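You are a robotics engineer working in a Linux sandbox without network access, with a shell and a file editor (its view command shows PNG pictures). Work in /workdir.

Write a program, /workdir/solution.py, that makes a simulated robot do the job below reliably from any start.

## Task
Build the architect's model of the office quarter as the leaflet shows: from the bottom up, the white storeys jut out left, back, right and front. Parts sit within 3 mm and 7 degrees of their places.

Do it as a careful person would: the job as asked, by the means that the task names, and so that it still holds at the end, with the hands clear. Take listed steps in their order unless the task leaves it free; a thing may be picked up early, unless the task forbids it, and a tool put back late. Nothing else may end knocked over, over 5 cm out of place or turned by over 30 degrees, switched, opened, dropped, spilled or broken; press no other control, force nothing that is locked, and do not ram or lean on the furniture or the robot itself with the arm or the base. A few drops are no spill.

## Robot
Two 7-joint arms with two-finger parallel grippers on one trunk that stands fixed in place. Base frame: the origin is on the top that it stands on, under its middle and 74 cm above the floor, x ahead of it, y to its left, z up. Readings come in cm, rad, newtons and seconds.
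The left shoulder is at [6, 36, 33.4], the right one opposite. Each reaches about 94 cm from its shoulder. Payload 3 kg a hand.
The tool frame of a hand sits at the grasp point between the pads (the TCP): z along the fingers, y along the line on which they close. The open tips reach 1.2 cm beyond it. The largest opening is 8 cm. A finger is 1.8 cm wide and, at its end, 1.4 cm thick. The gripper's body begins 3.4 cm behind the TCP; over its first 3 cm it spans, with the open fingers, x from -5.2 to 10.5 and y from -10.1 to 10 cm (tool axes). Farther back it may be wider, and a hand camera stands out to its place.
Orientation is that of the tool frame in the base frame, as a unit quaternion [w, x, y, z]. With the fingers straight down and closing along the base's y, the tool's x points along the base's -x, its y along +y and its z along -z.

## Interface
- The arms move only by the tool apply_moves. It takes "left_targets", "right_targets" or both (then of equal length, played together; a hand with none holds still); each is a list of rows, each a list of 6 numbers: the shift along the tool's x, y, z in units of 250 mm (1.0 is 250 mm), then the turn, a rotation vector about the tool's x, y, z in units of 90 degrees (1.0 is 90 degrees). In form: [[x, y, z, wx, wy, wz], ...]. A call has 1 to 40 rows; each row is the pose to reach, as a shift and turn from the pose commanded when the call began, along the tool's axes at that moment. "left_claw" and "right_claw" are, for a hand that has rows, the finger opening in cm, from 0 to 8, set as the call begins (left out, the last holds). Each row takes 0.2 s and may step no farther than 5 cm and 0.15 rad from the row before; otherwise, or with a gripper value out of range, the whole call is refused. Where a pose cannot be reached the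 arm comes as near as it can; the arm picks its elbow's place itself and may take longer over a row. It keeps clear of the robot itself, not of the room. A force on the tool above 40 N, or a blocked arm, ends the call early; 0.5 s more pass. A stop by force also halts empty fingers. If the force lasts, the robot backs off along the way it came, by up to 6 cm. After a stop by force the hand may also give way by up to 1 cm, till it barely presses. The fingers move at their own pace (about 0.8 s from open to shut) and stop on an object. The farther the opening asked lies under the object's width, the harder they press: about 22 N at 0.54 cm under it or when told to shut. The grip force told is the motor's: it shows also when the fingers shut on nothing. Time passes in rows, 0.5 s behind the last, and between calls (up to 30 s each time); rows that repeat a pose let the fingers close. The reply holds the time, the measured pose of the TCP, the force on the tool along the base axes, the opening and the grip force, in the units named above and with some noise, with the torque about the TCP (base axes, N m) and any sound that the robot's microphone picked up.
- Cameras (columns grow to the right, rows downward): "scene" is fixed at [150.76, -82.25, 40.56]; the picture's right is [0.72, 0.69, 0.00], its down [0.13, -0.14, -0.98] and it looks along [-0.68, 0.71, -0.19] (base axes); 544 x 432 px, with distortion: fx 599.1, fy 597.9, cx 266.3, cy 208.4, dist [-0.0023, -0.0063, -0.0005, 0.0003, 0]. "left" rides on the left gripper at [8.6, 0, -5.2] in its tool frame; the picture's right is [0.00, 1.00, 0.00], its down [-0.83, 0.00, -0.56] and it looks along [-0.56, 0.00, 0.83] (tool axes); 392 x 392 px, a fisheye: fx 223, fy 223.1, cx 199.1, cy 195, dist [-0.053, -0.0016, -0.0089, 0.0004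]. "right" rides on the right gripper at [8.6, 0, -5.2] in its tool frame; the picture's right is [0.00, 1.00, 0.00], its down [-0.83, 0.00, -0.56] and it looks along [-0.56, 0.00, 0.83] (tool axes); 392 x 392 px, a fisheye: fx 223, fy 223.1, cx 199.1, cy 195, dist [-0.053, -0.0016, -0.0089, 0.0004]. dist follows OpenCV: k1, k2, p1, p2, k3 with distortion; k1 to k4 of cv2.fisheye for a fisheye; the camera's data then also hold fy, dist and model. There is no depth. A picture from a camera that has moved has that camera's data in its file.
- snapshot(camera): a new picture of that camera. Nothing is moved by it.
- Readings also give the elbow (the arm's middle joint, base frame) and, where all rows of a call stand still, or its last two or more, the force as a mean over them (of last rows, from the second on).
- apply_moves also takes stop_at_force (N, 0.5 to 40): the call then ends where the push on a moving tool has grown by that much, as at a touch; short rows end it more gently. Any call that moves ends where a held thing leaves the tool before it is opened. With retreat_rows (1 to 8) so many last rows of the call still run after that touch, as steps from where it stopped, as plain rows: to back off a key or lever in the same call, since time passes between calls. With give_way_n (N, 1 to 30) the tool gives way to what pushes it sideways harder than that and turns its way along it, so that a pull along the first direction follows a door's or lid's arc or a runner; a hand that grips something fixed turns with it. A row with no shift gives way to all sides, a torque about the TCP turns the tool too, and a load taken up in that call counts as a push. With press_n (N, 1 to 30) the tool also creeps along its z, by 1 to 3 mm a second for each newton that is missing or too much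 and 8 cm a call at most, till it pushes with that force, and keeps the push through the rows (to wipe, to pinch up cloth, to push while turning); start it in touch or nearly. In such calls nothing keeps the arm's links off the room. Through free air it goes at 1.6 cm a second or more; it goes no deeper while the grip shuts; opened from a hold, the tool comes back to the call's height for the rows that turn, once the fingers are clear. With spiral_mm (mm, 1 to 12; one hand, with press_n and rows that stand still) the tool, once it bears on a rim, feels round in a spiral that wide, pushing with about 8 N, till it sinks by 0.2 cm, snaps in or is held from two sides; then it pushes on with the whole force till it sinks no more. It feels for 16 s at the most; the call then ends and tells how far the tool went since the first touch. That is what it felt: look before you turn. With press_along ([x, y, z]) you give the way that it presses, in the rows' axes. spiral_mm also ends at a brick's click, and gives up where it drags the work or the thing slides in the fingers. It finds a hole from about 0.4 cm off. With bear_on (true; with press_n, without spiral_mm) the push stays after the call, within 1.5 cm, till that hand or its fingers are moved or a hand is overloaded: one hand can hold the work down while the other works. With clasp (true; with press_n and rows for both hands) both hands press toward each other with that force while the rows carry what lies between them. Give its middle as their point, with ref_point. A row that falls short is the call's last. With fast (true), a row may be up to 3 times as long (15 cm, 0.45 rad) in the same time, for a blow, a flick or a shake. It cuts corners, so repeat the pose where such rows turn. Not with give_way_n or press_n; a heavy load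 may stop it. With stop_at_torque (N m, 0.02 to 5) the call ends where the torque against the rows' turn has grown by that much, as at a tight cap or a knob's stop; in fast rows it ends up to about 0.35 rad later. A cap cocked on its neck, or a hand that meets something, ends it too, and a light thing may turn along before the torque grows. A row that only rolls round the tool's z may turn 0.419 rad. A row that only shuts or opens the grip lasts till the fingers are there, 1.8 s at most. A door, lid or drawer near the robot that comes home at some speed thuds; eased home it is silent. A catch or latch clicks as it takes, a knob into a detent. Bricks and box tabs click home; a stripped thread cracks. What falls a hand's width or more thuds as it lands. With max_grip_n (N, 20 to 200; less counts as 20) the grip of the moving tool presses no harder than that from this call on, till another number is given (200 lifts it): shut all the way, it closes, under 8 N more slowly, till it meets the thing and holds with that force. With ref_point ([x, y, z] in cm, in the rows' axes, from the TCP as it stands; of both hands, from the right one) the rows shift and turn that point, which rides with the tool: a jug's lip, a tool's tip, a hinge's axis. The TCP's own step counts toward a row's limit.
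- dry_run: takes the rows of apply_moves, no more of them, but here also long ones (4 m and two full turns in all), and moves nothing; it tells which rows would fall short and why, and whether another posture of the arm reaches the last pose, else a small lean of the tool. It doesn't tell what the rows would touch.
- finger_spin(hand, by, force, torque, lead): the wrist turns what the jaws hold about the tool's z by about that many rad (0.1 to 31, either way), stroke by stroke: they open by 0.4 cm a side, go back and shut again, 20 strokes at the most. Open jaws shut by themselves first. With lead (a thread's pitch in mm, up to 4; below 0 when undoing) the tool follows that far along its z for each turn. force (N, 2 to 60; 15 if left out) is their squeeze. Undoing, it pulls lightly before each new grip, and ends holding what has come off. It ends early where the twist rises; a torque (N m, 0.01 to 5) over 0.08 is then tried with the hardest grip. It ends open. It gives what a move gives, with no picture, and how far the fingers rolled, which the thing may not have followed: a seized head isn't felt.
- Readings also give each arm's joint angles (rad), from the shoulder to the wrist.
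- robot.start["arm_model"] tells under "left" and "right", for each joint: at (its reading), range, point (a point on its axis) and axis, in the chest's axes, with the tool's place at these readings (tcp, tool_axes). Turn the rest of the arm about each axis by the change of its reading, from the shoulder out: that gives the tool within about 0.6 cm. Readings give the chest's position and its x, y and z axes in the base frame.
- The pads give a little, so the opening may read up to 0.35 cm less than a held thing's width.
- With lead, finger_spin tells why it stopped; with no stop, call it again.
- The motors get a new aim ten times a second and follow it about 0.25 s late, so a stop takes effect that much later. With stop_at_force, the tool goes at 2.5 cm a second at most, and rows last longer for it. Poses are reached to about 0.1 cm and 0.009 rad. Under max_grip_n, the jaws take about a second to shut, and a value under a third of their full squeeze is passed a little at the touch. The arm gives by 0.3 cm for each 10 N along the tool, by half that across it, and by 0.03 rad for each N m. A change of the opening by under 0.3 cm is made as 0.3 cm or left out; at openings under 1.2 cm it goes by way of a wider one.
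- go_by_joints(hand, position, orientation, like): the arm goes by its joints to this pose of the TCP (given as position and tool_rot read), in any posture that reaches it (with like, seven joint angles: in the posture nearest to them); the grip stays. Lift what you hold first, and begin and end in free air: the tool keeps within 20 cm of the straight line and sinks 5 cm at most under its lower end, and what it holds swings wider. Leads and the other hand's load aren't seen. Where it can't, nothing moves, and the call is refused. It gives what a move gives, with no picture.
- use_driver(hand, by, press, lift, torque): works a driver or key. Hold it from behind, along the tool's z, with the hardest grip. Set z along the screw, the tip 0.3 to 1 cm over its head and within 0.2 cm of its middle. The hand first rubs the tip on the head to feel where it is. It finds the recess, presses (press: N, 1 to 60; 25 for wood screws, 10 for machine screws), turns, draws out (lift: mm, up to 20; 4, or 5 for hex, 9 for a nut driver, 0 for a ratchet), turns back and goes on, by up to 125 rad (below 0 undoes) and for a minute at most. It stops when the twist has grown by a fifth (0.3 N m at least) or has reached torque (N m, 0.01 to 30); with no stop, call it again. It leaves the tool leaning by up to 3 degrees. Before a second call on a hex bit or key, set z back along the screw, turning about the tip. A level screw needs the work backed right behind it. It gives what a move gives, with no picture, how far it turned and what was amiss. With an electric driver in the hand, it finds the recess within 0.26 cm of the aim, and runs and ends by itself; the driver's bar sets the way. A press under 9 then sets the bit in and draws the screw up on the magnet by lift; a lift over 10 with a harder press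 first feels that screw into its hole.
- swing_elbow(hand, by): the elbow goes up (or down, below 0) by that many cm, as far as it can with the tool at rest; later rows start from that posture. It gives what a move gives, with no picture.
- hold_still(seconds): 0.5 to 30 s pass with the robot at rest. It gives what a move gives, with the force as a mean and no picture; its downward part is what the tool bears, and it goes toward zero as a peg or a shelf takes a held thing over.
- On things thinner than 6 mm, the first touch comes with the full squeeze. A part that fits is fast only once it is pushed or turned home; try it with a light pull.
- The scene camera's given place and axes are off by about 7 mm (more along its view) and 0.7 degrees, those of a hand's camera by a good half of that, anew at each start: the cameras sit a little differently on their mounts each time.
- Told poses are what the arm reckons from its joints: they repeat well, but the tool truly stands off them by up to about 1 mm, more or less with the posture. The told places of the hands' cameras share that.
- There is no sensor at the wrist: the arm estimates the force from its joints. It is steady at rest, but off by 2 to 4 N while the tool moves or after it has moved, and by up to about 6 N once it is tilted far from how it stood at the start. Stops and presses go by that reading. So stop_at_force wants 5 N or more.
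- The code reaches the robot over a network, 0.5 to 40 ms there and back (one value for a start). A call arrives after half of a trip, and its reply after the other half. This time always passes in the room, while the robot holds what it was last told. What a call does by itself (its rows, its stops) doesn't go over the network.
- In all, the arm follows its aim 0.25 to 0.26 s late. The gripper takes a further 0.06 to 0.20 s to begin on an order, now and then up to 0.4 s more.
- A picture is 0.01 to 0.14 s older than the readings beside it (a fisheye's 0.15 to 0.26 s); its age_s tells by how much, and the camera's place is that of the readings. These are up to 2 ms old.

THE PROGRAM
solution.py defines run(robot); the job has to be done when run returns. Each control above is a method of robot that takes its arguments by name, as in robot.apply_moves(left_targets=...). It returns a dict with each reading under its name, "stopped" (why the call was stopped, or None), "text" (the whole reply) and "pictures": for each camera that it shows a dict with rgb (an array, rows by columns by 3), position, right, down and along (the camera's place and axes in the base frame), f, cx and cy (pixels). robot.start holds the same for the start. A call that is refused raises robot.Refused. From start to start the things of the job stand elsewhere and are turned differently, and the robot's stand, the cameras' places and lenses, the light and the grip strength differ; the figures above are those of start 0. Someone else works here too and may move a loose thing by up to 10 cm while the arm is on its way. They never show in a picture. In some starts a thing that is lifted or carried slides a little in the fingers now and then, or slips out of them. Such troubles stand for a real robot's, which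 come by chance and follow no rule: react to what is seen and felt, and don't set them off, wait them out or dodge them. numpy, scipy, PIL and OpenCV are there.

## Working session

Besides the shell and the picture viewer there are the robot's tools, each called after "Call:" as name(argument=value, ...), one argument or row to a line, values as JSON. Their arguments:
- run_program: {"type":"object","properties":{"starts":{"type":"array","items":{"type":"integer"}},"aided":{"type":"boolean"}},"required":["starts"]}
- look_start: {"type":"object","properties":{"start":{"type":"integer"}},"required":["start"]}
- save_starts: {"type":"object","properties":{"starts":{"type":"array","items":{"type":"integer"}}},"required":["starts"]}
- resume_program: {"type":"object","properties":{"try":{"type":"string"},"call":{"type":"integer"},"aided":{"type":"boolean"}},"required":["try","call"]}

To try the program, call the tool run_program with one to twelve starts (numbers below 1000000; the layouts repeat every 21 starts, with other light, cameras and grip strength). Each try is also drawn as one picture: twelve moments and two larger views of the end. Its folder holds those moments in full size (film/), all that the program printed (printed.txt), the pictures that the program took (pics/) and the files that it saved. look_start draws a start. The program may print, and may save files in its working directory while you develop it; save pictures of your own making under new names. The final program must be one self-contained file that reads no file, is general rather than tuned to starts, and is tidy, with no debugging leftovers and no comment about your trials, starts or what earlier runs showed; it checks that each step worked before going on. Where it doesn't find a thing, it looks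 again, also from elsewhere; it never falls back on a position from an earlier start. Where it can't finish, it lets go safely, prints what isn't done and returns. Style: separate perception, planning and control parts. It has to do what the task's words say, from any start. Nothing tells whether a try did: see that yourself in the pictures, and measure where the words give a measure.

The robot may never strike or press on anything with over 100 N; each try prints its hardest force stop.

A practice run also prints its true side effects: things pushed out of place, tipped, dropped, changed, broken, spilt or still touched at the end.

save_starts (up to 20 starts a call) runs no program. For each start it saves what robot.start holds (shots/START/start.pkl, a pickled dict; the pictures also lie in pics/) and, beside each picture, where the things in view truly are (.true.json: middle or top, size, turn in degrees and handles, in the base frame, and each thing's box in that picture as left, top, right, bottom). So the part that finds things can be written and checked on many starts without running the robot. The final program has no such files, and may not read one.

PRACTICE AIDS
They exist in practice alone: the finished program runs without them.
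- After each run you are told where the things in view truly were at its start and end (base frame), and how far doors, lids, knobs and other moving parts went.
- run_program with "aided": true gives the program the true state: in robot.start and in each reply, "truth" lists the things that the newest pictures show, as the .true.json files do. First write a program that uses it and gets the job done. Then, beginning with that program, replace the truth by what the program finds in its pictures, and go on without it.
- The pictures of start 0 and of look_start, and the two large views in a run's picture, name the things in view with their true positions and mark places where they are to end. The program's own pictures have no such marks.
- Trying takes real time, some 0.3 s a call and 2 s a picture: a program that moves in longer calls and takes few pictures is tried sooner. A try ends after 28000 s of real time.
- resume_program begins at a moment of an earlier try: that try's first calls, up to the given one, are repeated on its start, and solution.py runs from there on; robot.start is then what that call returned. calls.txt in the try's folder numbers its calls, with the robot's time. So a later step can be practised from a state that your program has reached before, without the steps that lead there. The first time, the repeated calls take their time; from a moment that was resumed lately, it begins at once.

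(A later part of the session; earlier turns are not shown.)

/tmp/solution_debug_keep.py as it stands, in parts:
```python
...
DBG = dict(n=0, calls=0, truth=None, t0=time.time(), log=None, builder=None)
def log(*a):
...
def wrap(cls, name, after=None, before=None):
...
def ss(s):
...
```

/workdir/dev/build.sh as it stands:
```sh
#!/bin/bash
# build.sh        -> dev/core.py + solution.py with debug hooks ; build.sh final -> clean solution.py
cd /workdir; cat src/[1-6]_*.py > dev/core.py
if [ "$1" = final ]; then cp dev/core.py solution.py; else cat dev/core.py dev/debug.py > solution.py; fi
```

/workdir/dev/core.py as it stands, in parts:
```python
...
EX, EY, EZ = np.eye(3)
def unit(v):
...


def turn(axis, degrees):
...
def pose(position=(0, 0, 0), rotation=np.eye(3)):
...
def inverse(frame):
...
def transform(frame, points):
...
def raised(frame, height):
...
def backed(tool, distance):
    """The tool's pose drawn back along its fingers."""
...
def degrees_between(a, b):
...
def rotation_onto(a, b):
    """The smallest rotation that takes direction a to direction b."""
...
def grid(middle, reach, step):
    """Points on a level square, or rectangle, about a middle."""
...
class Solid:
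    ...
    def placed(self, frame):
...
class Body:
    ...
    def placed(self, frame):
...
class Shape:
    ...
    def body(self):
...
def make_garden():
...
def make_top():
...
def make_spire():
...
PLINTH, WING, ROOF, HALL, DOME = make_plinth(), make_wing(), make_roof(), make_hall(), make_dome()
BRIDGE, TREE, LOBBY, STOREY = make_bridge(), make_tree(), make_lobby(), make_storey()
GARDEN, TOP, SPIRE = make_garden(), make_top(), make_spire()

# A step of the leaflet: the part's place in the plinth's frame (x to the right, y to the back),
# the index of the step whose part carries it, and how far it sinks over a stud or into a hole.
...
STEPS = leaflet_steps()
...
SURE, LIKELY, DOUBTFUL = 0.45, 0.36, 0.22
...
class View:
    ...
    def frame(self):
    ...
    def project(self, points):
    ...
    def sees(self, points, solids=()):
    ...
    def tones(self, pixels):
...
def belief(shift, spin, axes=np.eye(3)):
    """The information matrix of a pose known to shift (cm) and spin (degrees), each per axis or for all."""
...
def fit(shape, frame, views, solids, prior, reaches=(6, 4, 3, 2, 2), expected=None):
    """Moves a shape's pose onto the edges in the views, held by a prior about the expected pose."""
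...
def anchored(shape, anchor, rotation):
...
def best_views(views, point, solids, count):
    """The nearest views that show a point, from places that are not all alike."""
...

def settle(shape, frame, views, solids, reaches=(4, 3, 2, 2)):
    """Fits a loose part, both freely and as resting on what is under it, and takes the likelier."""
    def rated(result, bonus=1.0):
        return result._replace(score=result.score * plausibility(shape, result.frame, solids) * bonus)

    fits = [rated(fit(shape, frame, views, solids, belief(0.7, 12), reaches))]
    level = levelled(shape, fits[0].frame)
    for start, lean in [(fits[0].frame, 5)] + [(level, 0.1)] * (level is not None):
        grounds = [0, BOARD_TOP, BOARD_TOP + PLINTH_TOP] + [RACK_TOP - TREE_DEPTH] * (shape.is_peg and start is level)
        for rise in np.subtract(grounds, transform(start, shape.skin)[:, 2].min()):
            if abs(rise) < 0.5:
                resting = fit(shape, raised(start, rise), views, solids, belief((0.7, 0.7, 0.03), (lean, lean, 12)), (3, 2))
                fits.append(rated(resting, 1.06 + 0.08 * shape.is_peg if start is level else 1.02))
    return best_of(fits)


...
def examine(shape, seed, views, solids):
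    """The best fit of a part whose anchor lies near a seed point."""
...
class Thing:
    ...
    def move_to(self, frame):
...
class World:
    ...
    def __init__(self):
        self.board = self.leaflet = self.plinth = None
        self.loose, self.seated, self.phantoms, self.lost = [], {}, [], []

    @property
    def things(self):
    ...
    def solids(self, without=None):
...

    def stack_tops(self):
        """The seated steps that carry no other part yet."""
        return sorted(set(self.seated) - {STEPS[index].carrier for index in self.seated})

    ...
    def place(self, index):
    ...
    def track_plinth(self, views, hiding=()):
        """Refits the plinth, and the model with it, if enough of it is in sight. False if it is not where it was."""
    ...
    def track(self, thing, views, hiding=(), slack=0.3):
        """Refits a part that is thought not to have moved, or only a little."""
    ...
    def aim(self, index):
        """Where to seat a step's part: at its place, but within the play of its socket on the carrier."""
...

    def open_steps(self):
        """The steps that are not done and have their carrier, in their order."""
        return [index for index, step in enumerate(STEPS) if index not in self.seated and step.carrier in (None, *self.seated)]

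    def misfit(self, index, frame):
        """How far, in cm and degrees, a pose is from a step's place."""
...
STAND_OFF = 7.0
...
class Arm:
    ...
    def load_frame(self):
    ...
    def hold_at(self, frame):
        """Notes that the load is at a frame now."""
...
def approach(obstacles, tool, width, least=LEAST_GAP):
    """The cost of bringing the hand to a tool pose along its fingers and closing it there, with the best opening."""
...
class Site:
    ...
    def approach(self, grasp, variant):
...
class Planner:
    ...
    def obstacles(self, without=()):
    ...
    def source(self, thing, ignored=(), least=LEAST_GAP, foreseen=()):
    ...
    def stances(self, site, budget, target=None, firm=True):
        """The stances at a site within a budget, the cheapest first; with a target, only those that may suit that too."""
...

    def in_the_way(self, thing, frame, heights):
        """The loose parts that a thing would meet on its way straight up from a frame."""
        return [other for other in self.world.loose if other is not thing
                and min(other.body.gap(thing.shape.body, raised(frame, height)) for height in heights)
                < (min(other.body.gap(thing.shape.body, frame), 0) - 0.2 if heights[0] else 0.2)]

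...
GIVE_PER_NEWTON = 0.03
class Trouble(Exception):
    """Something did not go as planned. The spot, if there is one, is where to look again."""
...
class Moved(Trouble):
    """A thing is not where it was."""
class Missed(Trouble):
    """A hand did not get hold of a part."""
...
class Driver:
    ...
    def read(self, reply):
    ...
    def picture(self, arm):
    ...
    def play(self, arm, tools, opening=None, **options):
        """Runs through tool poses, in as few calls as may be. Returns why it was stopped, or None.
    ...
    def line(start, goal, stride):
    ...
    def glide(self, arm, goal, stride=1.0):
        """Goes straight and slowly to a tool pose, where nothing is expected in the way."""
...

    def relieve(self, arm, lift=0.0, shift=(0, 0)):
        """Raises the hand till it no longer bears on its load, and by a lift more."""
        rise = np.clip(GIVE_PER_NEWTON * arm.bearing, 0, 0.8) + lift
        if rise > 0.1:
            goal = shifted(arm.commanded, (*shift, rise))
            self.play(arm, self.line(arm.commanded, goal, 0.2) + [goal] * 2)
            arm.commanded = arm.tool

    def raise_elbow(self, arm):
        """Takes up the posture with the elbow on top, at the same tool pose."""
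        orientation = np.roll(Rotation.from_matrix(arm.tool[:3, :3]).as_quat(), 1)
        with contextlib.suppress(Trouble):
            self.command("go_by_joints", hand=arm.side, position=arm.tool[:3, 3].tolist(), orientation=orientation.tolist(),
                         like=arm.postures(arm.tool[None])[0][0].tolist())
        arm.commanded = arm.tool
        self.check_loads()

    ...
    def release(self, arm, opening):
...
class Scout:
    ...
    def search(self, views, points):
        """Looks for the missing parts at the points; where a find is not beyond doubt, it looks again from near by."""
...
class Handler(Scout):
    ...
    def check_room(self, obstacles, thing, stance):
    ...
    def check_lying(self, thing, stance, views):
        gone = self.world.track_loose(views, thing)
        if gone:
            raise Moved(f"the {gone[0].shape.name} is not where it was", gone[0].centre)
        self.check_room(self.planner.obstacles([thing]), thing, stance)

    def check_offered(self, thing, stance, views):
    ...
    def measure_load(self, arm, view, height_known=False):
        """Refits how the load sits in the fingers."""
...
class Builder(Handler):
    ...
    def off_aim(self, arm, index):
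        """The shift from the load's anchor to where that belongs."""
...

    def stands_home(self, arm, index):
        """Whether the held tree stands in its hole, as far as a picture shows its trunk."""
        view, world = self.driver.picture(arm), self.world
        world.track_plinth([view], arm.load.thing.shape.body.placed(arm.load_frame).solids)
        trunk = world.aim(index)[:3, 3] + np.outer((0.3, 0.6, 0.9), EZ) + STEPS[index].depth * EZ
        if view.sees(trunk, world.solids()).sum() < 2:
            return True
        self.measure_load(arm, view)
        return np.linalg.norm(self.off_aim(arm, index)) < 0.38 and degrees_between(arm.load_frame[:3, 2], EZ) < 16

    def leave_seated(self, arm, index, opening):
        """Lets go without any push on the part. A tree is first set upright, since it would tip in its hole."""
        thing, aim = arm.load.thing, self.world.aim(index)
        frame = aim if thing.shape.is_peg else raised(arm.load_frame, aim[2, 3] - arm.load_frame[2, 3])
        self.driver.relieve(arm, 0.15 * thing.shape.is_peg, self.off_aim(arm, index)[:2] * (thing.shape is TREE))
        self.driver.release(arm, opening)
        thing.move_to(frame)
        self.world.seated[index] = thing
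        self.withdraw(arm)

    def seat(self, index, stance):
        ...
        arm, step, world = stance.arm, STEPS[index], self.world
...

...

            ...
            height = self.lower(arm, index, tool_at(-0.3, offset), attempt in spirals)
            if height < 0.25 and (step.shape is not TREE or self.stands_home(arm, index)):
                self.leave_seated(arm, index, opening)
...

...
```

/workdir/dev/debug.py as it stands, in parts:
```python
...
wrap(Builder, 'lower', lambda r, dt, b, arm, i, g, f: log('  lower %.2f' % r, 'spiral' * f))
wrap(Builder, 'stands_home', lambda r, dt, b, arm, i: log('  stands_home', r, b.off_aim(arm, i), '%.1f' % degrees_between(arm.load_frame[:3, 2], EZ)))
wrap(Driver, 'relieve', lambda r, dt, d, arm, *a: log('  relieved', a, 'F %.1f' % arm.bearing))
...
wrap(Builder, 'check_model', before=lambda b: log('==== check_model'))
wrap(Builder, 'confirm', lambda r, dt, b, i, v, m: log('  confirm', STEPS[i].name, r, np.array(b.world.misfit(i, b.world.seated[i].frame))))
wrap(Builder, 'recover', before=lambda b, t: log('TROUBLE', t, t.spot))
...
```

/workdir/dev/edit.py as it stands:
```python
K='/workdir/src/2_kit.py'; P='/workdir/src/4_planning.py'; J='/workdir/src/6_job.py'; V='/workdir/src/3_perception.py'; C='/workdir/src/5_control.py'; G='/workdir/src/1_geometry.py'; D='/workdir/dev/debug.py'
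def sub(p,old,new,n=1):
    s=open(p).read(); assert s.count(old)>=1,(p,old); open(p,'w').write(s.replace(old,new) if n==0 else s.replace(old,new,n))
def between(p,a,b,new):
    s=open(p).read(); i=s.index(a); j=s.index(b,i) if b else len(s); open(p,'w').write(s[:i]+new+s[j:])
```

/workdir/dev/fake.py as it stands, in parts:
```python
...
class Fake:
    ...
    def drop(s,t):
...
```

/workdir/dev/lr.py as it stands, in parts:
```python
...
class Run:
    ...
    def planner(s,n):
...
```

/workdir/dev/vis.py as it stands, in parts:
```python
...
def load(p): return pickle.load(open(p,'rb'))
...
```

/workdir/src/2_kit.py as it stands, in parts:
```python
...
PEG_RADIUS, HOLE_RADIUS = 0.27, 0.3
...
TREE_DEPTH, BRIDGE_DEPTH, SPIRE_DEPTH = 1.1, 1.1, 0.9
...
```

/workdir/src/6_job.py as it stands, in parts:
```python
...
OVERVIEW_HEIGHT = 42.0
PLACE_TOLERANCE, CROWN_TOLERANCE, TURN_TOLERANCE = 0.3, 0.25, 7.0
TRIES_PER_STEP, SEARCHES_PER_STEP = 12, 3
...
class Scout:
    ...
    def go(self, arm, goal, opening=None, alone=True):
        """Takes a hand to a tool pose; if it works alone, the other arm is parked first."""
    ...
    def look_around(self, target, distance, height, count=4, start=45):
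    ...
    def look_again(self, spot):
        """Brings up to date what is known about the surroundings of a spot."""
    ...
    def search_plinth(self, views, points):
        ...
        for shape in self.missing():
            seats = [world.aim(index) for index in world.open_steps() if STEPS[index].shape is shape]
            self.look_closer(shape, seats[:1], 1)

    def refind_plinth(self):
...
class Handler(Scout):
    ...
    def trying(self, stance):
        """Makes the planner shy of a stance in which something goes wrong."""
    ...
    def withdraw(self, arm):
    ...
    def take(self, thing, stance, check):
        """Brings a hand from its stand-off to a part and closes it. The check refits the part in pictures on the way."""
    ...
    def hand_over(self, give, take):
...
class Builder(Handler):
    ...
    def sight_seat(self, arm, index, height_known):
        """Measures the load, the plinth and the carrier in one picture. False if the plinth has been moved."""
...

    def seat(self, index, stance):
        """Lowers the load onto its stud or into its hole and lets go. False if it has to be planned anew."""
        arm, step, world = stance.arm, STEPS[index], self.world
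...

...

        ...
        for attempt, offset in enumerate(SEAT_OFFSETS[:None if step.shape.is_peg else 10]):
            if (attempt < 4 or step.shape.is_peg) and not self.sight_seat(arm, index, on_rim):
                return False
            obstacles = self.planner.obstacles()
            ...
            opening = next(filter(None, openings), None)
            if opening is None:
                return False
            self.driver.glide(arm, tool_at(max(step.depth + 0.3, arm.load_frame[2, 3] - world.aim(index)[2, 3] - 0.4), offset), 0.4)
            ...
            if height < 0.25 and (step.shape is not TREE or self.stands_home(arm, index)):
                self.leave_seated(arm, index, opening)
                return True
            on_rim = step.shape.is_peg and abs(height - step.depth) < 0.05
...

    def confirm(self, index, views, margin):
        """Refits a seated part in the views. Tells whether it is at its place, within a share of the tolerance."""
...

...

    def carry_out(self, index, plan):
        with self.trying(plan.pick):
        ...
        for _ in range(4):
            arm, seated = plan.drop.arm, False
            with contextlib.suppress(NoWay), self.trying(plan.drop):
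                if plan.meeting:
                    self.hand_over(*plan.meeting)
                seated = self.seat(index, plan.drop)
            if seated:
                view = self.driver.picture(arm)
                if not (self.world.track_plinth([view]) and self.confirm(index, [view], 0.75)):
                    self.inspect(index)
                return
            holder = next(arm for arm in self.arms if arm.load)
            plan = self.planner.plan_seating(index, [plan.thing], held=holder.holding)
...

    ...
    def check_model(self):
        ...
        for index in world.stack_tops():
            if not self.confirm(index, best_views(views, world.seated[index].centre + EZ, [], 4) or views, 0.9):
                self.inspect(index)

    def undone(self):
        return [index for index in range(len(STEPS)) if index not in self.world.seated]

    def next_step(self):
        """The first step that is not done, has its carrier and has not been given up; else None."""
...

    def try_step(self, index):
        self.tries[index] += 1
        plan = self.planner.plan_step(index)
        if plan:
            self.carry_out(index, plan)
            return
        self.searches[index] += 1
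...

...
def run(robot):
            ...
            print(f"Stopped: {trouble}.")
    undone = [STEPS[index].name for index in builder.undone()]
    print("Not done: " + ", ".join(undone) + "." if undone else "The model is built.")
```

```bash
cd /workdir/dev; cat > /tmp/e.py <<'EOF'
from edit import *
sub(K,'GARDEN, TOP, SPIRE = make_garden(), make_top(), make_spire()\n','GARDEN, TOP, SPIRE = make_garden(), make_top(), make_spire()\nBLOCKS = WING, ROOF, HALL, LOBBY, STOREY, GARDEN, TOP\n')
sub(V,'def settle(shape, frame','''def top_patch(shape, frame, view, solids):
    """The brightness over a square of an upright block's top, round its stud; None if the view does not show it well."""
    points = transform(frame, grid(2 * shape.anchor * EZ, 1.2, 0.15))
    ray = view.eye - points.mean(0)
    if np.linalg.norm(ray) > 32 or degrees_between(ray, frame[:3, 2]) > 55 or view.sees(points[::6], solids).mean() < 0.9:
        return None
    return view.tones(view.project(points).reshape(17, 17, 2))[..., 0]


def turned_by_marks(shape, frame, views, solids):
    """A level block's pose, turned so that its stud is where the views show one, or its socket, which is dark inside."""
    def turned(frame, axis):
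        return frame @ anchored(shape, shape.anchor, turn(axis, 180))

    def roughness(patch):
        patch = cv2.GaussianBlur(patch, (0, 0), 0.7)
        return np.log(sum(np.mean(np.diff(patch, 2, axis) ** 2) for axis in (0, 1)) + 1e-9) / 2

    def darkness(patch):
        return np.percentile(np.r_[patch[[0, -1]], patch.T[[0, -1]]], 40) - np.percentile(patch[4:-4, 4:-4], 80)

    if shape not in BLOCKS or abs(frame[2, 2]) < 0.7:
        return frame
    upright = frame if frame[2, 2] > 0 else turned(frame, EX)
    ends = [upright, turned(upright, EZ)][:2 if shape.symmetry == 1 else 1]
    rows = [[top_patch(shape, end, view, solids) for end in ends] for view in views]
    rows = [row for row in rows if all(patch is not None for patch in row)]
    if not rows:
        return frame
    end = int(np.mean([roughness(row[-1]) - roughness(row[0]) for row in rows]) > 0.5)
    is_over = np.median([darkness(row[end]) for row in rows]) > 0.25 if len(rows) > 1 else frame[2, 2] < 0
    return turned(ends[end], EX) if is_over else ends[end]


def settle(shape, frame''')
sub(V,'''    fits = [rated(fit(shape, frame, views, solids, belief(0.7, 12), reaches))]
''','''    free = fit(shape, frame, views, solids, belief(0.7, 12), reaches)
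    marked = turned_by_marks(shape, free.frame, views, solids)
    fits = [rated(free if np.allclose(marked, free.frame) else fit(shape, marked, views, solids, belief(0.7, 12), (3, 2)))]
''')
sub(J,'''        self.check_room(self.planner.obstacles([thing]), thing, stance)
''','''        marked = turned_by_marks(thing.shape, thing.frame, views, self.world.solids(thing))
        if not np.allclose(marked, thing.frame):
            thing.move_to(marked)
            raise Moved(f"the {thing.shape.name} lies the other way round")
        self.check_room(self.planner.obstacles([thing]), thing, stance)
''')
sub(J,'if height < 0.25 and (step.shape is not TREE or self.stands_home(arm, index)):','if height < 0.25 and self.is_home(arm, index):')
between(J,'    def stands_home','    def leave_seated','''    def is_home(self, arm, index):
        """Whether a load that went down all the way is on its seat, and did not just slide in the fingers.

        For a tree a picture has to bear that out, if it shows the trunk.
        """
        world, step = self.world, STEPS[index]
        if step.shape is not TREE:
            off = self.off_aim(arm, index)
            return np.linalg.norm(off[:2]) < 0.6 and off[2] < 0.5
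        view = self.driver.picture(arm)
        world.track_plinth([view], TREE.body.placed(arm.load_frame).solids)
        trunk = world.aim(index)[:3, 3] + np.outer(step.depth + np.array([0.3, 0.6, 0.9]), EZ)
        if view.sees(trunk, world.solids()).sum() < 2:
            return True
        self.measure_load(arm, view)
        return np.linalg.norm(self.off_aim(arm, index)) < 0.38 and degrees_between(arm.load_frame[:3, 2], EZ) < 16

''')
sub(D,"wrap(Builder, 'stands_home', lambda r, dt, b, arm, i: log('  stands_home', r,","wrap(Builder, 'is_home', lambda r, dt, b, arm, i: log('  stands_home', r,")
EOF
PYTHONPATH=. python3 /tmp/e.py; cd ..; bash dev/build.sh; grep -h -B2 "confirm tree.*False" runs/017_*/log.txt | grep -v plinth | sed -E 's/ +/ /g' | cut -c1-170 | grep -v "^--" | head -80
```

```text
[1901 c260 p75] track tree score 0.54 (was 0.45) seen 29 moved [-0.11 -0.34 -0. 0.41 0.35 -0.09] truth far
[1901 c260 p75] confirm tree 3 False [0.36 0.55]
[1950 c270 p78] track tree score 0.49 (was 0.45) seen 106 moved [ 0.04 -0.03 0. 0.33 0.6 -0.28] truth far
[1950 c270 p78] confirm tree 3 False [0.38 1.22]
[2121 c299 p87] track tree score 0.65 (was 0.45) seen 29 moved [-0.32 0.17 -0. 0.17 -0.7 0.1 ] truth far
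[2121 c299 p87] confirm tree 3 False [0.37 0.72]
[2163 c307 p90] track tree score 0.47 (was 0.45) seen 107 moved [-0.02 -0.02 -0. -0.85 0.2 0.35] truth far
[2163 c307 p90] confirm tree 3 False [0.38 0.85]
[3862 c542 p151] confirm tree 1 True [0.05 1.14]
[3862 c542 p151] track tree score 0.52 (was 0.62) seen 84 moved [ 0.31 0.19 -0.01 -1.57 0.76 0.1 ] truth far
[3862 c542 p151] confirm tree 2 False [0.37 2.2 ]
[3917 c551 p154] track tree score 0.47 (was 0.62) seen 92 moved [-0.01 0.02 0.01 -0.11 0.36 -0.29] truth far
[3917 c551 p154] confirm tree 2 False [0.38 2.58]
[2678 c394 p112] track tree score 0.59 (was 0.54) seen 29 moved [-0.05 -0.2 0.01 -0.77 -0.23 0.02] truth far
[2678 c394 p112] confirm tree 4 False [0.21 0.81]
[5769 c606 p159] confirm tree 2 True [0.05 1.55]
[5769 c606 p159] track tree score 0.47 (was 0.48) seen 69 moved [ 0.27 -0.25 -0.02 0.57 0.84 -0.07] truth far
[5769 c606 p159] confirm tree 3 False [0.48 1.9 ]
[5859 c615 p162] track tree score 0.38 (was 0.48) seen 83 moved [-0.05 -0.05 0.01 0.46 0.03 -0.07] truth far
[5859 c615 p162] confirm tree 3 False [0.49 2.22]
[5951 c625 p166] track tree score 0.52 (was 0.48) seen 82 moved [ 0.04 0.02 0.01 -0.05 -0.02 0.06] truth far
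[5951 c625 p166] track tree score 0.54 (was 0.44) seen 81 moved [ 0.23 0.13 -0.02 -1.52 0.61 0.07] truth d [ 0.14 -0.03 0.05] tilt 7/2.7 dyaw 0.0
[5951 c625 p166] confirm tree 4 False [0.27 2.7 ]
[6045 c634 p169] track tree score 0.44 (was 0.44) seen 102 moved [ 0.05 0.09 0.03 -0.14 0.87 -0.01] truth d [0.13 0.06 0.02] tilt 7/3.1 dyaw -0.0
[6045 c634 p169] confirm tree 4 False [0.37 3.16]
[1480 c200 p63] track tree score 0.57 (was 0.62) seen 28 moved [ 0.28 -0.25 -0. 0.58 -0.18 0.01] truth far
[1480 c200 p63] confirm tree 1 False [0.38 0.61]
[1510 c207 p66] track tree score 0.51 (was 0.62) seen 88 moved [-0. -0.02 0.01 0.72 -0.04 0.08] truth far
[1510 c207 p66] confirm tree 1 False [0.4 1.32]
[1994 c248 p78] track tree score 0.03 (was 0.62) seen 30 moved [ 0.02 0. -0. -0.07 0.07 0.01] truth far
[1994 c248 p78] confirm tree 1 False [0. 0.]
[2044 c257 p81] track tree score 0.03 (was 0.62) seen 87 moved [ 0.02 -0.05 -0. 0.07 0.11 0.05] truth far
[2044 c257 p81] confirm tree 1 False [0. 0.]
[2756 c375 p109] track tree score 0.47 (was 0.59) seen 29 moved [ 0.11 -0.27 0.01 0.56 0.69 0.05] truth d [0.01 0. 0.1 ] tilt 7/0.9 dyaw -0.0
[2756 c375 p109] confirm tree 3 False [0.31 0.9 ]
[2808 c383 p112] track tree score 0.52 (was 0.59) seen 105 moved [ 0.08 -0.1 -0.02 0.56 0.31 -0.02] truth d [ 0.1 -0.1 0.08] tilt 7/1.5 dyaw -0.0
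[2808 c383 p112] confirm tree 3 False [0.44 1.51]
[1569 c198 p61] track tree score 0.54 (was 0.63) seen 30 moved [-0.24 -0.17 0. -0.66 -0.11 0.12] truth far
[1569 c198 p61] confirm tree 1 False [0.3 0.67]
[1619 c207 p64] track tree score 0.46 (was 0.63) seen 94 moved [-0.02 0.03 -0.02 0.06 -0.28 -0.09] truth far
[1619 c207 p64] confirm tree 1 False [0.3 0.72]
[1839 c239 p72] track tree score 0.48 (was 0.56) seen 29 moved [ 0.1 0.18 0.01 -0.72 0.64 0. ] truth far
[1839 c239 p72] confirm tree 2 False [0.22 0.97]
[1890 c249 p75] track tree score 0.50 (was 0.56) seen 103 moved [ 0.07 0.11 -0.02 -1.15 0.14 -0.35] truth far
[1890 c249 p75] confirm tree 2 False [0.37 2.03]
[3434 c486 p133] confirm footbridge True [0.05 0.33]
[3434 c486 p133] track tree score 0.52 (was 0.63) seen 77 moved [-0.18 -0.13 -0.04 0.58 -1.22 -0.05] truth far
[3434 c486 p133] confirm tree 1 False [0.31 1.66]
[3475 c495 p136] track tree score 0.50 (was 0.63) seen 79 moved [-0. -0.03 0.01 0.16 0.56 0.16] truth far
[3475 c495 p136] confirm tree 1 False [0.32 1.27]
[1852 c251 p76] track tree score 0.46 (was 0.62) seen 29 moved [ 0.22 -0.18 0.01 0.75 0.8 -0. ] truth far
[1852 c251 p76] confirm tree 2 False [0.31 1.1 ]
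[1890 c259 p79] track tree score 0.50 (was 0.62) seen 106 moved [ 0.1 -0.04 -0.01 0.97 0.55 0.13] truth far
[1890 c259 p79] confirm tree 2 False [0.43 2.2 ]
[1777 c230 p69] track tree score 0.51 (was 0.64) seen 29 moved [-0.06 0.27 0.01 -1.14 0.56 0.03] truth far
[1777 c230 p69] confirm tree 2 False [0.3 1.28]
[1827 c240 p72] track tree score 0.48 (was 0.64) seen 106 moved [-0.01 -0. -0. -0.56 0.71 -0.26] truth far
[1827 c240 p72] confirm tree 2 False [0.31 2.13]
[2126 c289 p84] track tree score 0.43 (was 0.47) seen 30 moved [ 0.19 -0.15 0. 0.39 0.5 -0.02] truth d [-0.14 0.02 0.03] tilt 7/0.7 dyaw -0.0
[2126 c289 p84] confirm tree 3 False [0.25 0.63]
[2174 c299 p87] track tree score 0.46 (was 0.47) seen 106 moved [ 0.06 0.01 0.01 0.15 1.05 -0.11] truth d [ 0.06 -0.03 0.06] tilt 7/1.6 dyaw 0.0
[2174 c299 p87] confirm tree 3 False [0.32 1.64]
[2373 c323 p94] track tree score 0.04 (was 0.47) seen 34 moved [-0.07 0.05 -0. 0.05 -0.17 -0.01] truth d [ 0.3 -0.44 0.21] tilt 90/0.2 dyaw 0.0
[2373 c323 p94] confirm tree 3 False [0. 0.]
[2422 c333 p97] track tree score 0.04 (was 0.47) seen 106 moved [-0. -0.07 0. 0.29 0.23 -0.04] truth d [ 0.45 -0.68 0.23] tilt 90/0.4 dyaw -0.0
[2422 c333 p97] confirm tree 3 False [0. 0.]
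[3972 c555 p154] confirm tree 1 True [0.04 0.87]
[3972 c555 p154] track tree score 0.47 (was 0.64) seen 80 moved [ 0.02 0.22 -0. -1.95 -0.27 -0.01] truth far
[3972 c555 p154] confirm tree 2 False [0.28 2.17]
[4022 c562 p157] track tree score 0.50 (was 0.64) seen 92 moved [-0.03 0. -0.02 -0.3 0.41 -0.22] truth far
[4022 c562 p157] confirm tree 2 False [0.3 2.43]
[1526 c202 p65] track tree score 0.44 (was 0.60) seen 30 moved [ 0.07 -0.26 0.01 0.87 0.77 -0.03] truth far
[1526 c202 p65] confirm tree 1 False [0.29 1.17]
[1569 c210 p68] track tree score 0.44 (was 0.60) seen 93 moved [ 0.06 -0.01 -0.02 1.33 1.23 0.17] truth far
[1569 c210 p68] confirm tree 1 False [0.35 2.99]
[2016 c284 p87] track tree score 0.50 (was 0.57) seen 30 moved [-0.17 -0.11 0. 1.08 0.44 0.19] truth far
[2016 c284 p87] confirm tree 3 False [0.21 1.18]
[2053 c292 p90] track tree score 0.47 (was 0.57) seen 106 moved [ 0.05 -0.07 0.01 -0. -1.2 -0.01] truth far
[2053 c292 p90] confirm tree 3 False [0.25 1.33]
[3347 c466 p131] confirm tree 2 True [0.04 0.19]
```

```bash
cd /workdir; for d in runs/017_* runs/015_*; do python3 - $d <<'EOF'
import sys,re
from collections import defaultdict
T=defaultdict(list); ctx='s'; last=''
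for l in open(sys.argv[1]+'/log.txt'):
    if '==== step' in l:
        ctx='s'; m=re.search(r'tree (\d)',l)
        if m: T[m[1]].append('|')
    if '==== check' in l: ctx='C'
    if 'INSPECT' in l: ctx=ctx[0]+'i'
    if 'track tree' in l: last=l
    m=re.search(r'confirm tree (\d) (\w+) \[ ?([\d.]+)',l)
    if m:
        t=re.search(r'tilt (\d+)/',last); T[m[1]].append(ctx+m[3][1:]+(t and '(%s)'%t[1] or '')); ctx=ctx[0]
print(sys.argv[1][-7:],'   '.join(k+':'+' '.join(v).replace('| ','|') for k,v in sorted(T.items())))
EOF
done | cut -c1-230
```

```text
start42 1:|s.12(0) C.05(0)   2:|s.04 C.37 Ci.38   3:|s.36 si.38 |s.37 si.38 |s.07 C.12   4:||s.02 C.07
start45 1:|s.03 C.02   2:||s.14 C.02   3:||s.04(0) C.04(0)   4:||s.03 C.07
start46 1:|s.04 C.03   2:|s.05 C.03   3:||s.07(0) C.07(0)   4:||s.21 si.2 C.07
start49 1:|s.07 C.06   2:|s.06 C.05   3:||s.1 C.48 Ci.49 |s.09   4:||s.06(0) C.27(7) Ci.37(7)
start50 1:|s.06 C.03 C.05   2:|s.11 C.07 C.08   3:||s.07 C.03   4:||s.06(0) C.06(0)
start51 1:|s.38 si.4 |s. si. ||s.09 C.04   2:|s.04 C.08   3:|s.31(7) si.44(7) |s.08(0) C.05(0)   4:||s.05 C.06
start52 1:|s.3 si.3 C.31 Ci.32   2:|s.22 si.37 |s.14 C.04   3:|s.03 C.04   4:||s.06(0) C.07(0)
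start53 1:|s.05 C.04   2:|s.31 si.43 |s.08 C.01   3:|s.07 C.04   4:||s.07(0) C.03(0)
start56 1:|s.05 C.04   2:|s.3 si.31 C.28 Ci.3   3:||s.25(7) si.32(7) |s.(90) si.(90) |s.07(0) C.09(0)   4:||s.07 C.14
start57 1:|s.29 si.35 |s.1 C.04   2:|s.06 C.03   3:|s.07 C.04   4:|s.05(0) C.03(0)
start58 1:|s.04 C.04   2:|s.05 C.04   3:||s.21 si.25 C.25 Ci.3   4:||s.18(3) C.25(3) Ci.24(3)
start60 1:|s.07(0) C.02(0)   2:|s.08 C.07   3:||s.06 C.05   4:||s.29 si.34 C.3 Ci.32
start21 1:|s.09(0) C.03(0)   2:|s.18 C.28 Ci.27   3:||s.07 C.09   4:||s.07 C.03
start25 1:|s.07 C.06   2:|s.03 C.03   3:||s.1(0) C.08(0)   4:||s.03 C.04
start27 1:|s.05(0) C.05(0)   2:|s.05 C.06   3:|s.13 C.09   4:||s.1 C.1
start28 1:|s.23 si.23 C.24 Ci.24   2:|s.13 C.06   3:||s.07 si.07 |s.06 C.05   4:||s.06(0) C.07(0)
start29 1:|s.07 C.04   2:|s.23 si.37 |s.08 C.04   3:|s.05 C.05   4:||s.05(0) C.04(0)
start30 1:|s.28 si.29 C.27 Ci.29 C.27 Ci.3   2:||s.02 C.06   3:|s.08(0) C.06(0)   4:||s.05 C.03
start31 1:|s.09 C.03   2:|s.03 C.03   3:||||||||s.02 C.05   4:||||
start35 1:||s.05 C.04   2:||s.06(0) C.02(0)   3:||s.08 C.04   4:||s.11 C.05
start36 1:|s.04 C.37 Ci.39 |s.1 C.08   2:|s.03 C.39 Ci.39 C.37 Ci.38   3:|s.07 C.41 Ci.45 |||||||||||   4:|s.13(0) C.14(0) C.17(0)
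start37 1:|s.06   2:|s.03   3:||s.07   4:||s.13(1)
start38 1:|s.1 C.02   2:||s.06 C.03   3:||s.17 C.03   4:||s.05(0) C.04(0)
start39 1:|s.07(0) C.03(0)   2:|s.04 C.04   3:||s.08 C.04   4:||s.07 C.1
```

```bash
cd /workdir; python3 - <<'EOF'
import glob,re,numpy as np
rows=[]
def vec(s): return np.array([float(x) for x in re.findall(r'-?\d+\.?\d*(?:e-?\d+)?',s)])
for d in sorted(glob.glob('runs/01[57]_*')):
    L=open(d+'/log.txt').read().split('\n'); yaw=None
    for i,l in enumerate(L):
        m=re.search(r'drop (\w+) .* lean (\d+) yaw (-?\d+) w([\d.]+).*hold (.*)',l)
        if m: drop=m
        if 'stands_home True' in l and 'tree' in L[i-1]:
            off=vec(l.split('True')[1]); t=next((x for x in L[i:i+6] if 'track tree' in x),None); c=next((x for x in L[i:i+7] if 'confirm tree' in x),None)
            if not t or not c: continue
            mv=vec(t.split('moved')[1].split(']')[0])[:2]; dist=vec(c.split('[')[-1])[0]
            pl=[vec(x.split('[')[2].split(']')[0])[:2] for x in L[i-3:i+5] if ' plinth ' in x]
            rows.append((np.linalg.norm(off[:2]),d[-2:],off[:2],off[3],mv,dist,drop[2],drop[3],drop[4],(pl[-1]-pl[0]).round(2)))
rows.sort(key=lambda r:r[0])
for r in rows:
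    if r[5]>0.17 or r[0]>0.13: print('%.2f'%r[0],r[1],'crown off',-r[2],'lean',r[3],'after',r[4],r[5],'TIP' if r[5]>0.17 else '','hand',r[6:9],'plinth moved',r[9])
a=np.array([(r[0],r[5]>0.17) for r in rows])
for lo,hi in((0,.05),(.05,.09),(.09,.13),(.13,.2),(.2,1)): k=(a[:,0]>=lo)&(a[:,0]<hi); print(lo,hi,k.sum(),a[k,1].sum())
EOF
```

```text
0.01 46 crown off [0.01 0.01] lean 0.5 after [-0.05 -0.2 ] 0.21 TIP hand ('0', '104', '2.3') plinth moved [0.03 0.01]
0.02 28 crown off [0.   0.02] lean 0.6 after [ 0.22 -0.04] 0.23 TIP hand ('0', '165', '2.3') plinth moved [-0.02  0.01]
0.02 42 crown off [-0.    0.02] lean 0.8 after [-0.32  0.17] 0.37 TIP hand ('0', '-30', '2.3') plinth moved [-0.01 -0.05]
0.02 51 crown off [ 0.01 -0.02] lean 0.3 after [ 0.11 -0.27] 0.31 TIP hand ('0', '-32', '2.3') plinth moved [ 0.   -0.01]
0.04 53 crown off [ 0.03 -0.02] lean 0.7 after [ 0.22 -0.18] 0.31 TIP hand ('0', '-30', '2.3') plinth moved [0.01 0.  ]
0.05 58 crown off [ 0.01 -0.05] lean 0.4 after [-0.12 -0.12] 0.18 TIP hand ('0', '-45', '2.3') plinth moved [-0.01  0.01]
0.05 58 crown off [ 0.05 -0.02] lean 0.9 after [-0.17 -0.11] 0.21 TIP hand ('0', '-30', '2.3') plinth moved [-0.01  0.01]
0.07 52 crown off [0.01 0.07] lean 0.6 after [0.1  0.18] 0.22 TIP hand ('0', '57', '2.3') plinth moved [-0.04 -0.04]
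0.07 57 crown off [ 0.04 -0.06] lean 0.2 after [ 0.07 -0.26] 0.29 TIP hand ('0', '-16', '2.3') plinth moved [-0.01  0.  ]
0.08 56 crown off [0.07 0.04] lean 0.6 after [ 0.19 -0.15] 0.25 TIP hand ('0', '30', '2.3') plinth moved [-0.01 -0.03]
0.12 51 crown off [ 0.12 -0.03] lean 0.3 after [ 0.28 -0.25] 0.38 TIP hand ('0', '163', '2.3') plinth moved [ 0.01 -0.02]
0.13 42 crown off [ 0.1  -0.08] lean 11.1 after [-0.11 -0.34] 0.36 TIP hand ('0', '30', '2.3') plinth moved [-0.01  0.02]
0.13 45 crown off [ 0.06 -0.12] lean 0.2 after [0.1  0.05] 0.14  hand ('0', '30', '2.3') plinth moved [-0.04 -0.04]
0.14 46 crown off [0.13 0.05] lean 0.1 after [-0.06 -0.04] 0.07  hand ('0', '29', '2.3') plinth moved [ 0.   -0.01]
0.14 36 crown off [-0.09  0.11] lean 0.5 after [-0.1   0.09] 0.13  hand ('0', '-46', '2.3') plinth moved [-0.05  0.04]
0.16 36 crown off [-0.12 -0.1 ] lean 0.9 after [-0.03  0.01] 0.03  hand ('0', '59', '2.3') plinth moved [-0.02  0.03]
0.17 42 crown off [-0.14  0.09] lean 1.1 after [ 0.02 -0.04] 0.07  hand ('0', '-31', '2.3') plinth moved [ 0.06 -0.03]
0.17 25 crown off [ 0.17 -0.03] lean 9.0 after [-0.06 -0.08] 0.1  hand ('0', '29', '2.3') plinth moved [-0.01 -0.09]
0.18 56 crown off [ 0.17 -0.06] lean 10.9 after [0.05 0.01] 0.05  hand ('0', '165', '2.3') plinth moved [0.05 0.  ]
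0.18 60 crown off [ 0.04 -0.18] lean 0.9 after [ 0.08 -0.28] 0.29 TIP hand ('0', '105', '2.3') plinth moved [ 0.04 -0.06]
0.19 51 crown off [ 0.18 -0.06] lean 0.6 after [0.02 0.  ] 0.0  hand ('0', '163', '2.3') plinth moved [0.01 0.02]
0.20 21 crown off [ 0.16 -0.12] lean 1.3 after [ 0.15 -0.02] 0.18 TIP hand ('0', '-30', '2.3') plinth moved [ 0.   -0.01]
0.25 29 crown off [0.21 0.13] lean 0.9 after [0.15 0.15] 0.23 TIP hand ('0', '46', '2.3') plinth moved [ 0.01 -0.01]
0.25 28 crown off [0.03 0.25] lean 1.4 after [-1.07 -0.01] 1.07 TIP hand ('0', '45', '2.3') plinth moved [0.01 0.01]
0.28 52 crown off [-0.09 -0.26] lean 1.2 after [-0.24 -0.17] 0.3 TIP hand ('0', '72', '2.3') plinth moved [0.   0.02]
0.32 56 crown off [0.28 0.15] lean 0.9 after [-0.06  0.27] 0.3 TIP hand ('0', '30', '2.3') plinth moved [ 0.   -0.02]
0.37 30 crown off [0.33 0.16] lean 12.1 after [0.27 0.03] 0.28 TIP hand ('0', '-167', '2.3') plinth moved [-0.04  0.02]
0 0.05 51 5.0
0.05 0.09 33 5.0
0.09 0.13 10 2.0
0.13 0.2 9 1.0
0.2 1 6 6.0
```

```bash
cd /workdir/dev; cat > /tmp/e.py <<'EOF'
from edit import *
sub(V,'''        self.loose, self.seated, self.phantoms, self.lost = [], {}, [], []
''','''        self.loose, self.seated, self.phantoms, self.lost = [], {}, [], []
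        self.leaning = set()
''')
sub(V,'''    def open_steps(self):
        """The steps that are not done and have their carrier, in their order."""
        return [index for index, step in enumerate(STEPS) if index not in self.seated and step.carrier in (None, *self.seated)]
''','''    def righting(self, index, frame):
        """The turn about its hole that brings the crown of a step's tree from a frame to right above the hole."""
        pivot = self.place(index)[:3, 3] + 0.65 * TREE_DEPTH * EZ
        rotation = rotation_onto(unit(transform(frame, TREE.anchor) - pivot), EZ)
        return pose(pivot - rotation @ pivot, rotation)

    def undone(self):
        return [index for index in range(len(STEPS)) if index not in self.seated or index in self.leaning]

    def open_steps(self):
        """The steps that are not done and have their carrier, in their order."""
        return [index for index in self.undone() if STEPS[index].carrier in (None, *self.seated)]
''')
sub(J,'seats = [world.aim(index) for index in world.open_steps() if STEPS[index].shape is shape]','seats = [world.aim(index) for index in world.open_steps() if STEPS[index].shape is shape and index not in world.seated]')
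sub(P,'    def in_the_way(self','''    def plan_straightening(self, index):
        """The cheapest stance at the crown of a leaning tree from which it can be set upright, or None."""
        thing = self.world.seated[index]
        site, righting = self.source(thing), self.world.righting(index, thing.frame)
        for stance in (stance for budget in (0.7, 2, 4, 7, 12) for stance in self.stances(site, budget)):
            tool, width = righting @ stance.frame @ stance.grasp.hold, stance.grasp.width
            if width > 4 * PEG_RADIUS and approach(site.obstacles, tool, width)[1]:
                return stance
        return None

    def in_the_way(self''')
between(C,'    def relieve(','    def raise_elbow','''    def relieve(self, arm, lift=0.0):
        """Raises the hand till it no longer bears on its load, and by a lift more."""
        rise = np.clip(GIVE_PER_NEWTON * arm.bearing, 0, 0.8) + lift
        if rise > 0.1:
            goal = raised(arm.commanded, rise)
            self.play(arm, self.line(arm.commanded, goal, 0.2) + [goal] * 2)
            arm.commanded = arm.tool

''')
between(J,'    def is_home','    def seat(self','''    def sight_tree(self, arm):
        """A picture of a held tree in its hole, in which the plinth has been refitted."""
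        view = self.driver.picture(arm)
        self.world.track_plinth([view], TREE.body.placed(arm.load_frame).solids)
        return view

    def measure_crown(self, arm, index, view):
        """Refits a held tree that is known to stand on the bottom of its hole."""
        arm.hold_at(raised(arm.load_frame, self.off_aim(arm, index)[2]))
        self.measure_load(arm, view, height_known=True)

    def is_home(self, arm, index):
        """Whether a load that went down all the way is on its seat, and did not just slide in the fingers.

        For a tree a picture has to bear that out, if it shows the trunk.
        """
        if STEPS[index].shape is not TREE:
            off = self.off_aim(arm, index)
            return np.linalg.norm(off[:2]) < 0.6 and off[2] < 0.5
        view = self.sight_tree(arm)
        trunk = self.world.aim(index)[:3, 3] + np.outer(TREE_DEPTH + np.array([0.3, 0.6, 0.9]), EZ)
        if view.sees(trunk, self.world.solids()).sum() >= 2:
            self.measure_load(arm, view)
            if np.linalg.norm(self.off_aim(arm, index)) > 0.48 or degrees_between(arm.load_frame[:3, 2], EZ) > 16:
                return False
        self.measure_crown(arm, index, view)
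        return True

    def set_upright(self, arm, index):
        """Turns the held tree about its hole till it stands straight, and lets it settle between the loosened fingers."""
        for _ in range(2):
            if 0.04 < np.linalg.norm(self.off_aim(arm, index)[:2]) < 0.7:
                self.driver.glide(arm, self.world.righting(index, arm.load_frame) @ arm.tool, 0.2)
        self.driver.release(arm, arm.load.grasp.width + 0.25)

    def leave_seated(self, arm, index, opening):
        """Lets go without any push on the part, and checks that it sits right."""
        world, thing, aim = self.world, arm.load.thing, self.world.aim(index)
        frame = aim if thing.shape.is_peg else raised(arm.load_frame, aim[2, 3] - arm.load_frame[2, 3])
        self.driver.relieve(arm, 0.12 * thing.shape.is_peg)
        if thing.shape is TREE:
            self.set_upright(arm, index)
        self.driver.release(arm, opening)
        thing.move_to(frame)
        world.seated[index] = thing
        self.withdraw(arm)
        view = self.driver.picture(arm)
        if not (world.track_plinth([view]) and self.refit(index, [view]) and self.in_place(index, thing.frame, 0.75)):
            self.inspect(index)

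    def check_seated(self, thing, stance, views):
        self.world.track_plinth(views[-1:])
        result = self.world.track(thing, views)
        if result.score <= DOUBTFUL:
            raise Missed(f"the {thing.shape.name} is not seen at its place", thing.centre)
        thing.move_to(result.frame)
        self.check_room(self.planner.obstacles([thing]), thing, stance)

    def straighten(self, index):
        """Takes a tree that leans in its hole by the crown and sets it upright, without pulling it out."""
        world, stance = self.world, self.planner.plan_straightening(index)
        if stance is None:
            self.tries[index] = TRIES_PER_STEP
            raise Trouble("no hand gets at the leaning tree")
        arm, thing = stance.arm, world.seated[index]
        with self.trying(stance):
            thing.move_to(stance.frame)
            self.go(arm, backed(stance.frame @ stance.grasp.hold, STAND_OFF), stance.opening)
            arm.load = self.take(thing, stance, self.check_seated)
            world.unseat(index)
            self.measure_crown(arm, index, self.sight_tree(arm))
            self.leave_seated(arm, index, stance.opening)

''')
sub(V,'''    def stack_tops(self):''','''    def unseat(self, index):
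        self.leaning.discard(index)
        return self.seated.pop(index)

    def stack_tops(self):''')
between(J,'    def confirm(','    def carry_out','''    def refit(self, index, views):
        """Refits a seated part in the views. Tells whether they show it."""
        thing = self.world.seated[index]
        result = self.world.track(thing, views)
        if result.score > DOUBTFUL:
            thing.move_to(result.frame)
        return result.score > DOUBTFUL

    def in_place(self, index, frame, margin):
        """Whether a pose is at a step's place, within a share of the tolerance."""
        distance, angle = self.world.misfit(index, frame)
        tolerance = CROWN_TOLERANCE if STEPS[index].shape is TREE else PLACE_TOLERANCE
        return distance < margin * tolerance and angle < margin * TURN_TOLERANCE

    def inspect(self, index):
        """Looks at the top part of a stack from several sides. If it is amiss, it counts as leaning or as loose again."""
        world, thing = self.world, self.world.seated[index]
        views = self.look_around(thing.centre, 12, 11, 3)
        if not world.track_plinth(views):
            self.refind_plinth()
        world.leaning.discard(index)
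        seen = self.refit(index, views)
        if len(views) < 2 or seen and self.in_place(index, thing.frame, 0.9):
            return
        if seen and thing.shape is TREE and self.in_place(index, thing.frame, 3):
            print(f"{STEPS[index].name}: it leans in its hole.")
            world.leaning.add(index)
            return
        solids = world.solids(thing)
        right = fit(thing.shape, world.place(index), views, solids, belief(0.08, 1.5))
        other = examine(thing.shape, transform(thing.frame, thing.shape.anchor), views, solids)
        if self.in_place(index, right.frame, 1) and right.score > max(DOUBTFUL / 2, 0.9 * other.score if other else 0):
            thing.move_to(right.frame)
            return
        print(f"{STEPS[index].name}: it does not sit right.")
        world.loose.append(world.unseat(index))
        if other and other.score > DOUBTFUL:
            thing.move_to(other.frame)
        if STEPS[index].carrier is not None:
            self.inspect(STEPS[index].carrier)
        if not other or other.score <= DOUBTFUL:
            self.look_again(thing.centre)

''')
between(J,'''            arm, seated = plan.drop.arm, False''','''            holder = next(''','''            with contextlib.suppress(NoWay), self.trying(plan.drop):
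                if plan.meeting:
                    self.hand_over(*plan.meeting)
                self.seat(index, plan.drop)
            if not any(arm.load for arm in self.arms):
                return
''')
sub(J,'''lets go. False if it has to be planned anew."""''','''lets go, unless that has to be planned anew."""''')
sub(J,'''not self.sight_seat(arm, index, on_rim):
                return False''','''not self.sight_seat(arm, index, on_rim):
                return''')
sub(J,'''            if opening is None:
                return False''','''            if opening is None:
                return''')
sub(J,'''                self.leave_seated(arm, index, opening)
                return True''','''                self.leave_seated(arm, index, opening)
                return''')
sub(J,'''            if not self.confirm(index, best_views(views, world.seated[index].centre + EZ, [], 4) or views, 0.9):
                self.inspect(index)
''','''            thing = world.seated[index]
            seen = self.refit(index, best_views(views, thing.centre + EZ, [], 4) or views)
            if index in world.leaning or not (seen and self.in_place(index, thing.frame, 0.9)):
                self.inspect(index)
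''')
between(J,'    def undone(self):','    def next_step','')
sub(J,'builder.undone()','builder.world.undone()')
sub(J,'''        self.tries[index] += 1
        plan =''','''        self.tries[index] += 1
        if index in self.world.leaning:
            self.straighten(index)
            return
        plan =''')
sub(J,'0.3, 0.25, 7.0','0.3, 0.21, 7.0')
sub(D,"wrap(Builder, 'confirm', lambda r, dt, b, i, v, m: log('  confirm', STEPS[i].name, r,","wrap(Builder, 'straighten', before=lambda b, i: log('==== straighten', STEPS[i].name))\nwrap(Planner, 'plan_straightening', lambda r, dt, p, i: log('  stance %.1fs' % dt, r and ss(r)))\nwrap(Builder, 'measure_crown', lambda r, dt, b, arm, i, v: log('  crown off', -b.off_aim(arm, i)))\nwrap(Driver, 'release', before=lambda d, arm, o: arm.load and arm.load.thing.shape is TREE and log('  release crown at', transform(inverse(DBG['builder'].world.plinth.frame) @ arm.load_frame, TREE.anchor), 'F', np.array(DBG['reply'][arm.side + '_ft_force'])))\nwrap(Builder, 'refit', lambda r, dt, b, i, v: log('  confirm', STEPS[i].name, r,")
sub(D,"> 6300","> 7500")
EOF
PYTHONPATH=. python3 /tmp/e.py; cd ..; bash dev/build.sh; sed -n '/def carry_out/,/def look_for/p' src/6_job.py; sed -n '/^def make_tree/,/^def make_spire/p' src/2_kit.py; grep -n "confirm\|stands_home" dev/fake.py dev/*.sh | head
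```

```text
    def carry_out(self, index, plan):
        with self.trying(plan.pick):
            self.pick(plan.thing, plan.pick)
        if not plan.seats:
            with self.trying(plan.drop):
                self.put_down(plan.drop)
            return
        for _ in range(4):
            with contextlib.suppress(NoWay), self.trying(plan.drop):
                if plan.meeting:
                    self.hand_over(*plan.meeting)
                self.seat(index, plan.drop)
            if not any(arm.load for arm in self.arms):
                return
            holder = next(arm for arm in self.arms if arm.load)
            plan = self.planner.plan_seating(index, [plan.thing], held=holder.holding)
            if plan is None:
                break
        raise Trouble(f"the {STEPS[index].name} cannot be seated as it is held")

    def look_for(self, shape, attempt):
def make_tree():
    shape = Shape("tree", 0, 0.25)
    shape.add_round([(0.5, 2.2), (1.0, 2.55), (1.15, 3.2), (1.15, 3.7), (1.02, 4.3), (0.65, 4.8), (0.05, 5.0)], "leaf")
    shape.add_round(PEG_TIP + [(PEG_RADIUS, 2.2)], "bark")
    shape.grips = [Grip((0, 0, 3.45), None, 2.3, 0, (0,)), Grip((0, 0, 3.45), None, 2.3, 1.2, (0.4,)),
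                   Grip((0, 0, 0.95), None, 0.54, 1.0, (0, 0.45)),
                   Grip((0, 0, 0.5), None, 0.54, 2.0, (0, 0.45)), Grip((0, 0, 3.45), None, 2.3, 2.0, (0.7,), False),
                   Grip((0, 0, 3.45), turn(EX, 25) @ EY, 2.6, 2.0, (0.2, 0.6), False),
                   Grip((0, 0, 3.45), turn(EX, 45) @ EY, 2.7, 3.0, (0.2, 0.6), False),
                   Grip((0, -0.5, 3.8), turn(EX, 60) @ EY, 2.85, 4.0, (0.2, 0.6), False),
                   Grip((0, 0, 0.95), None, 0.54, 3.0, (0.7,), False), Grip((0, 0, 0.1), None, 0.54, 3.0, (0.45, 0.7), False),
                   Grip((0, 0, 2.5), EZ, 5.0, 5.0, (0, 0.6), False)]
    return shape.finish()


def make_spire():
dev/sum.sh:3:grep -E "TROUBLE|RESCUE|FAKE|INSPECT|route|PLAN|Error|stands_home False|plinth False|meet (left|right)" $1/log.txt | awk '!(/PLAN/ && /seats True/ && $(NF-3)<5)' | grep -v "the job ends" | awk '!(/meet/ && m++%2)' | cut -c1-${2:-140}
```

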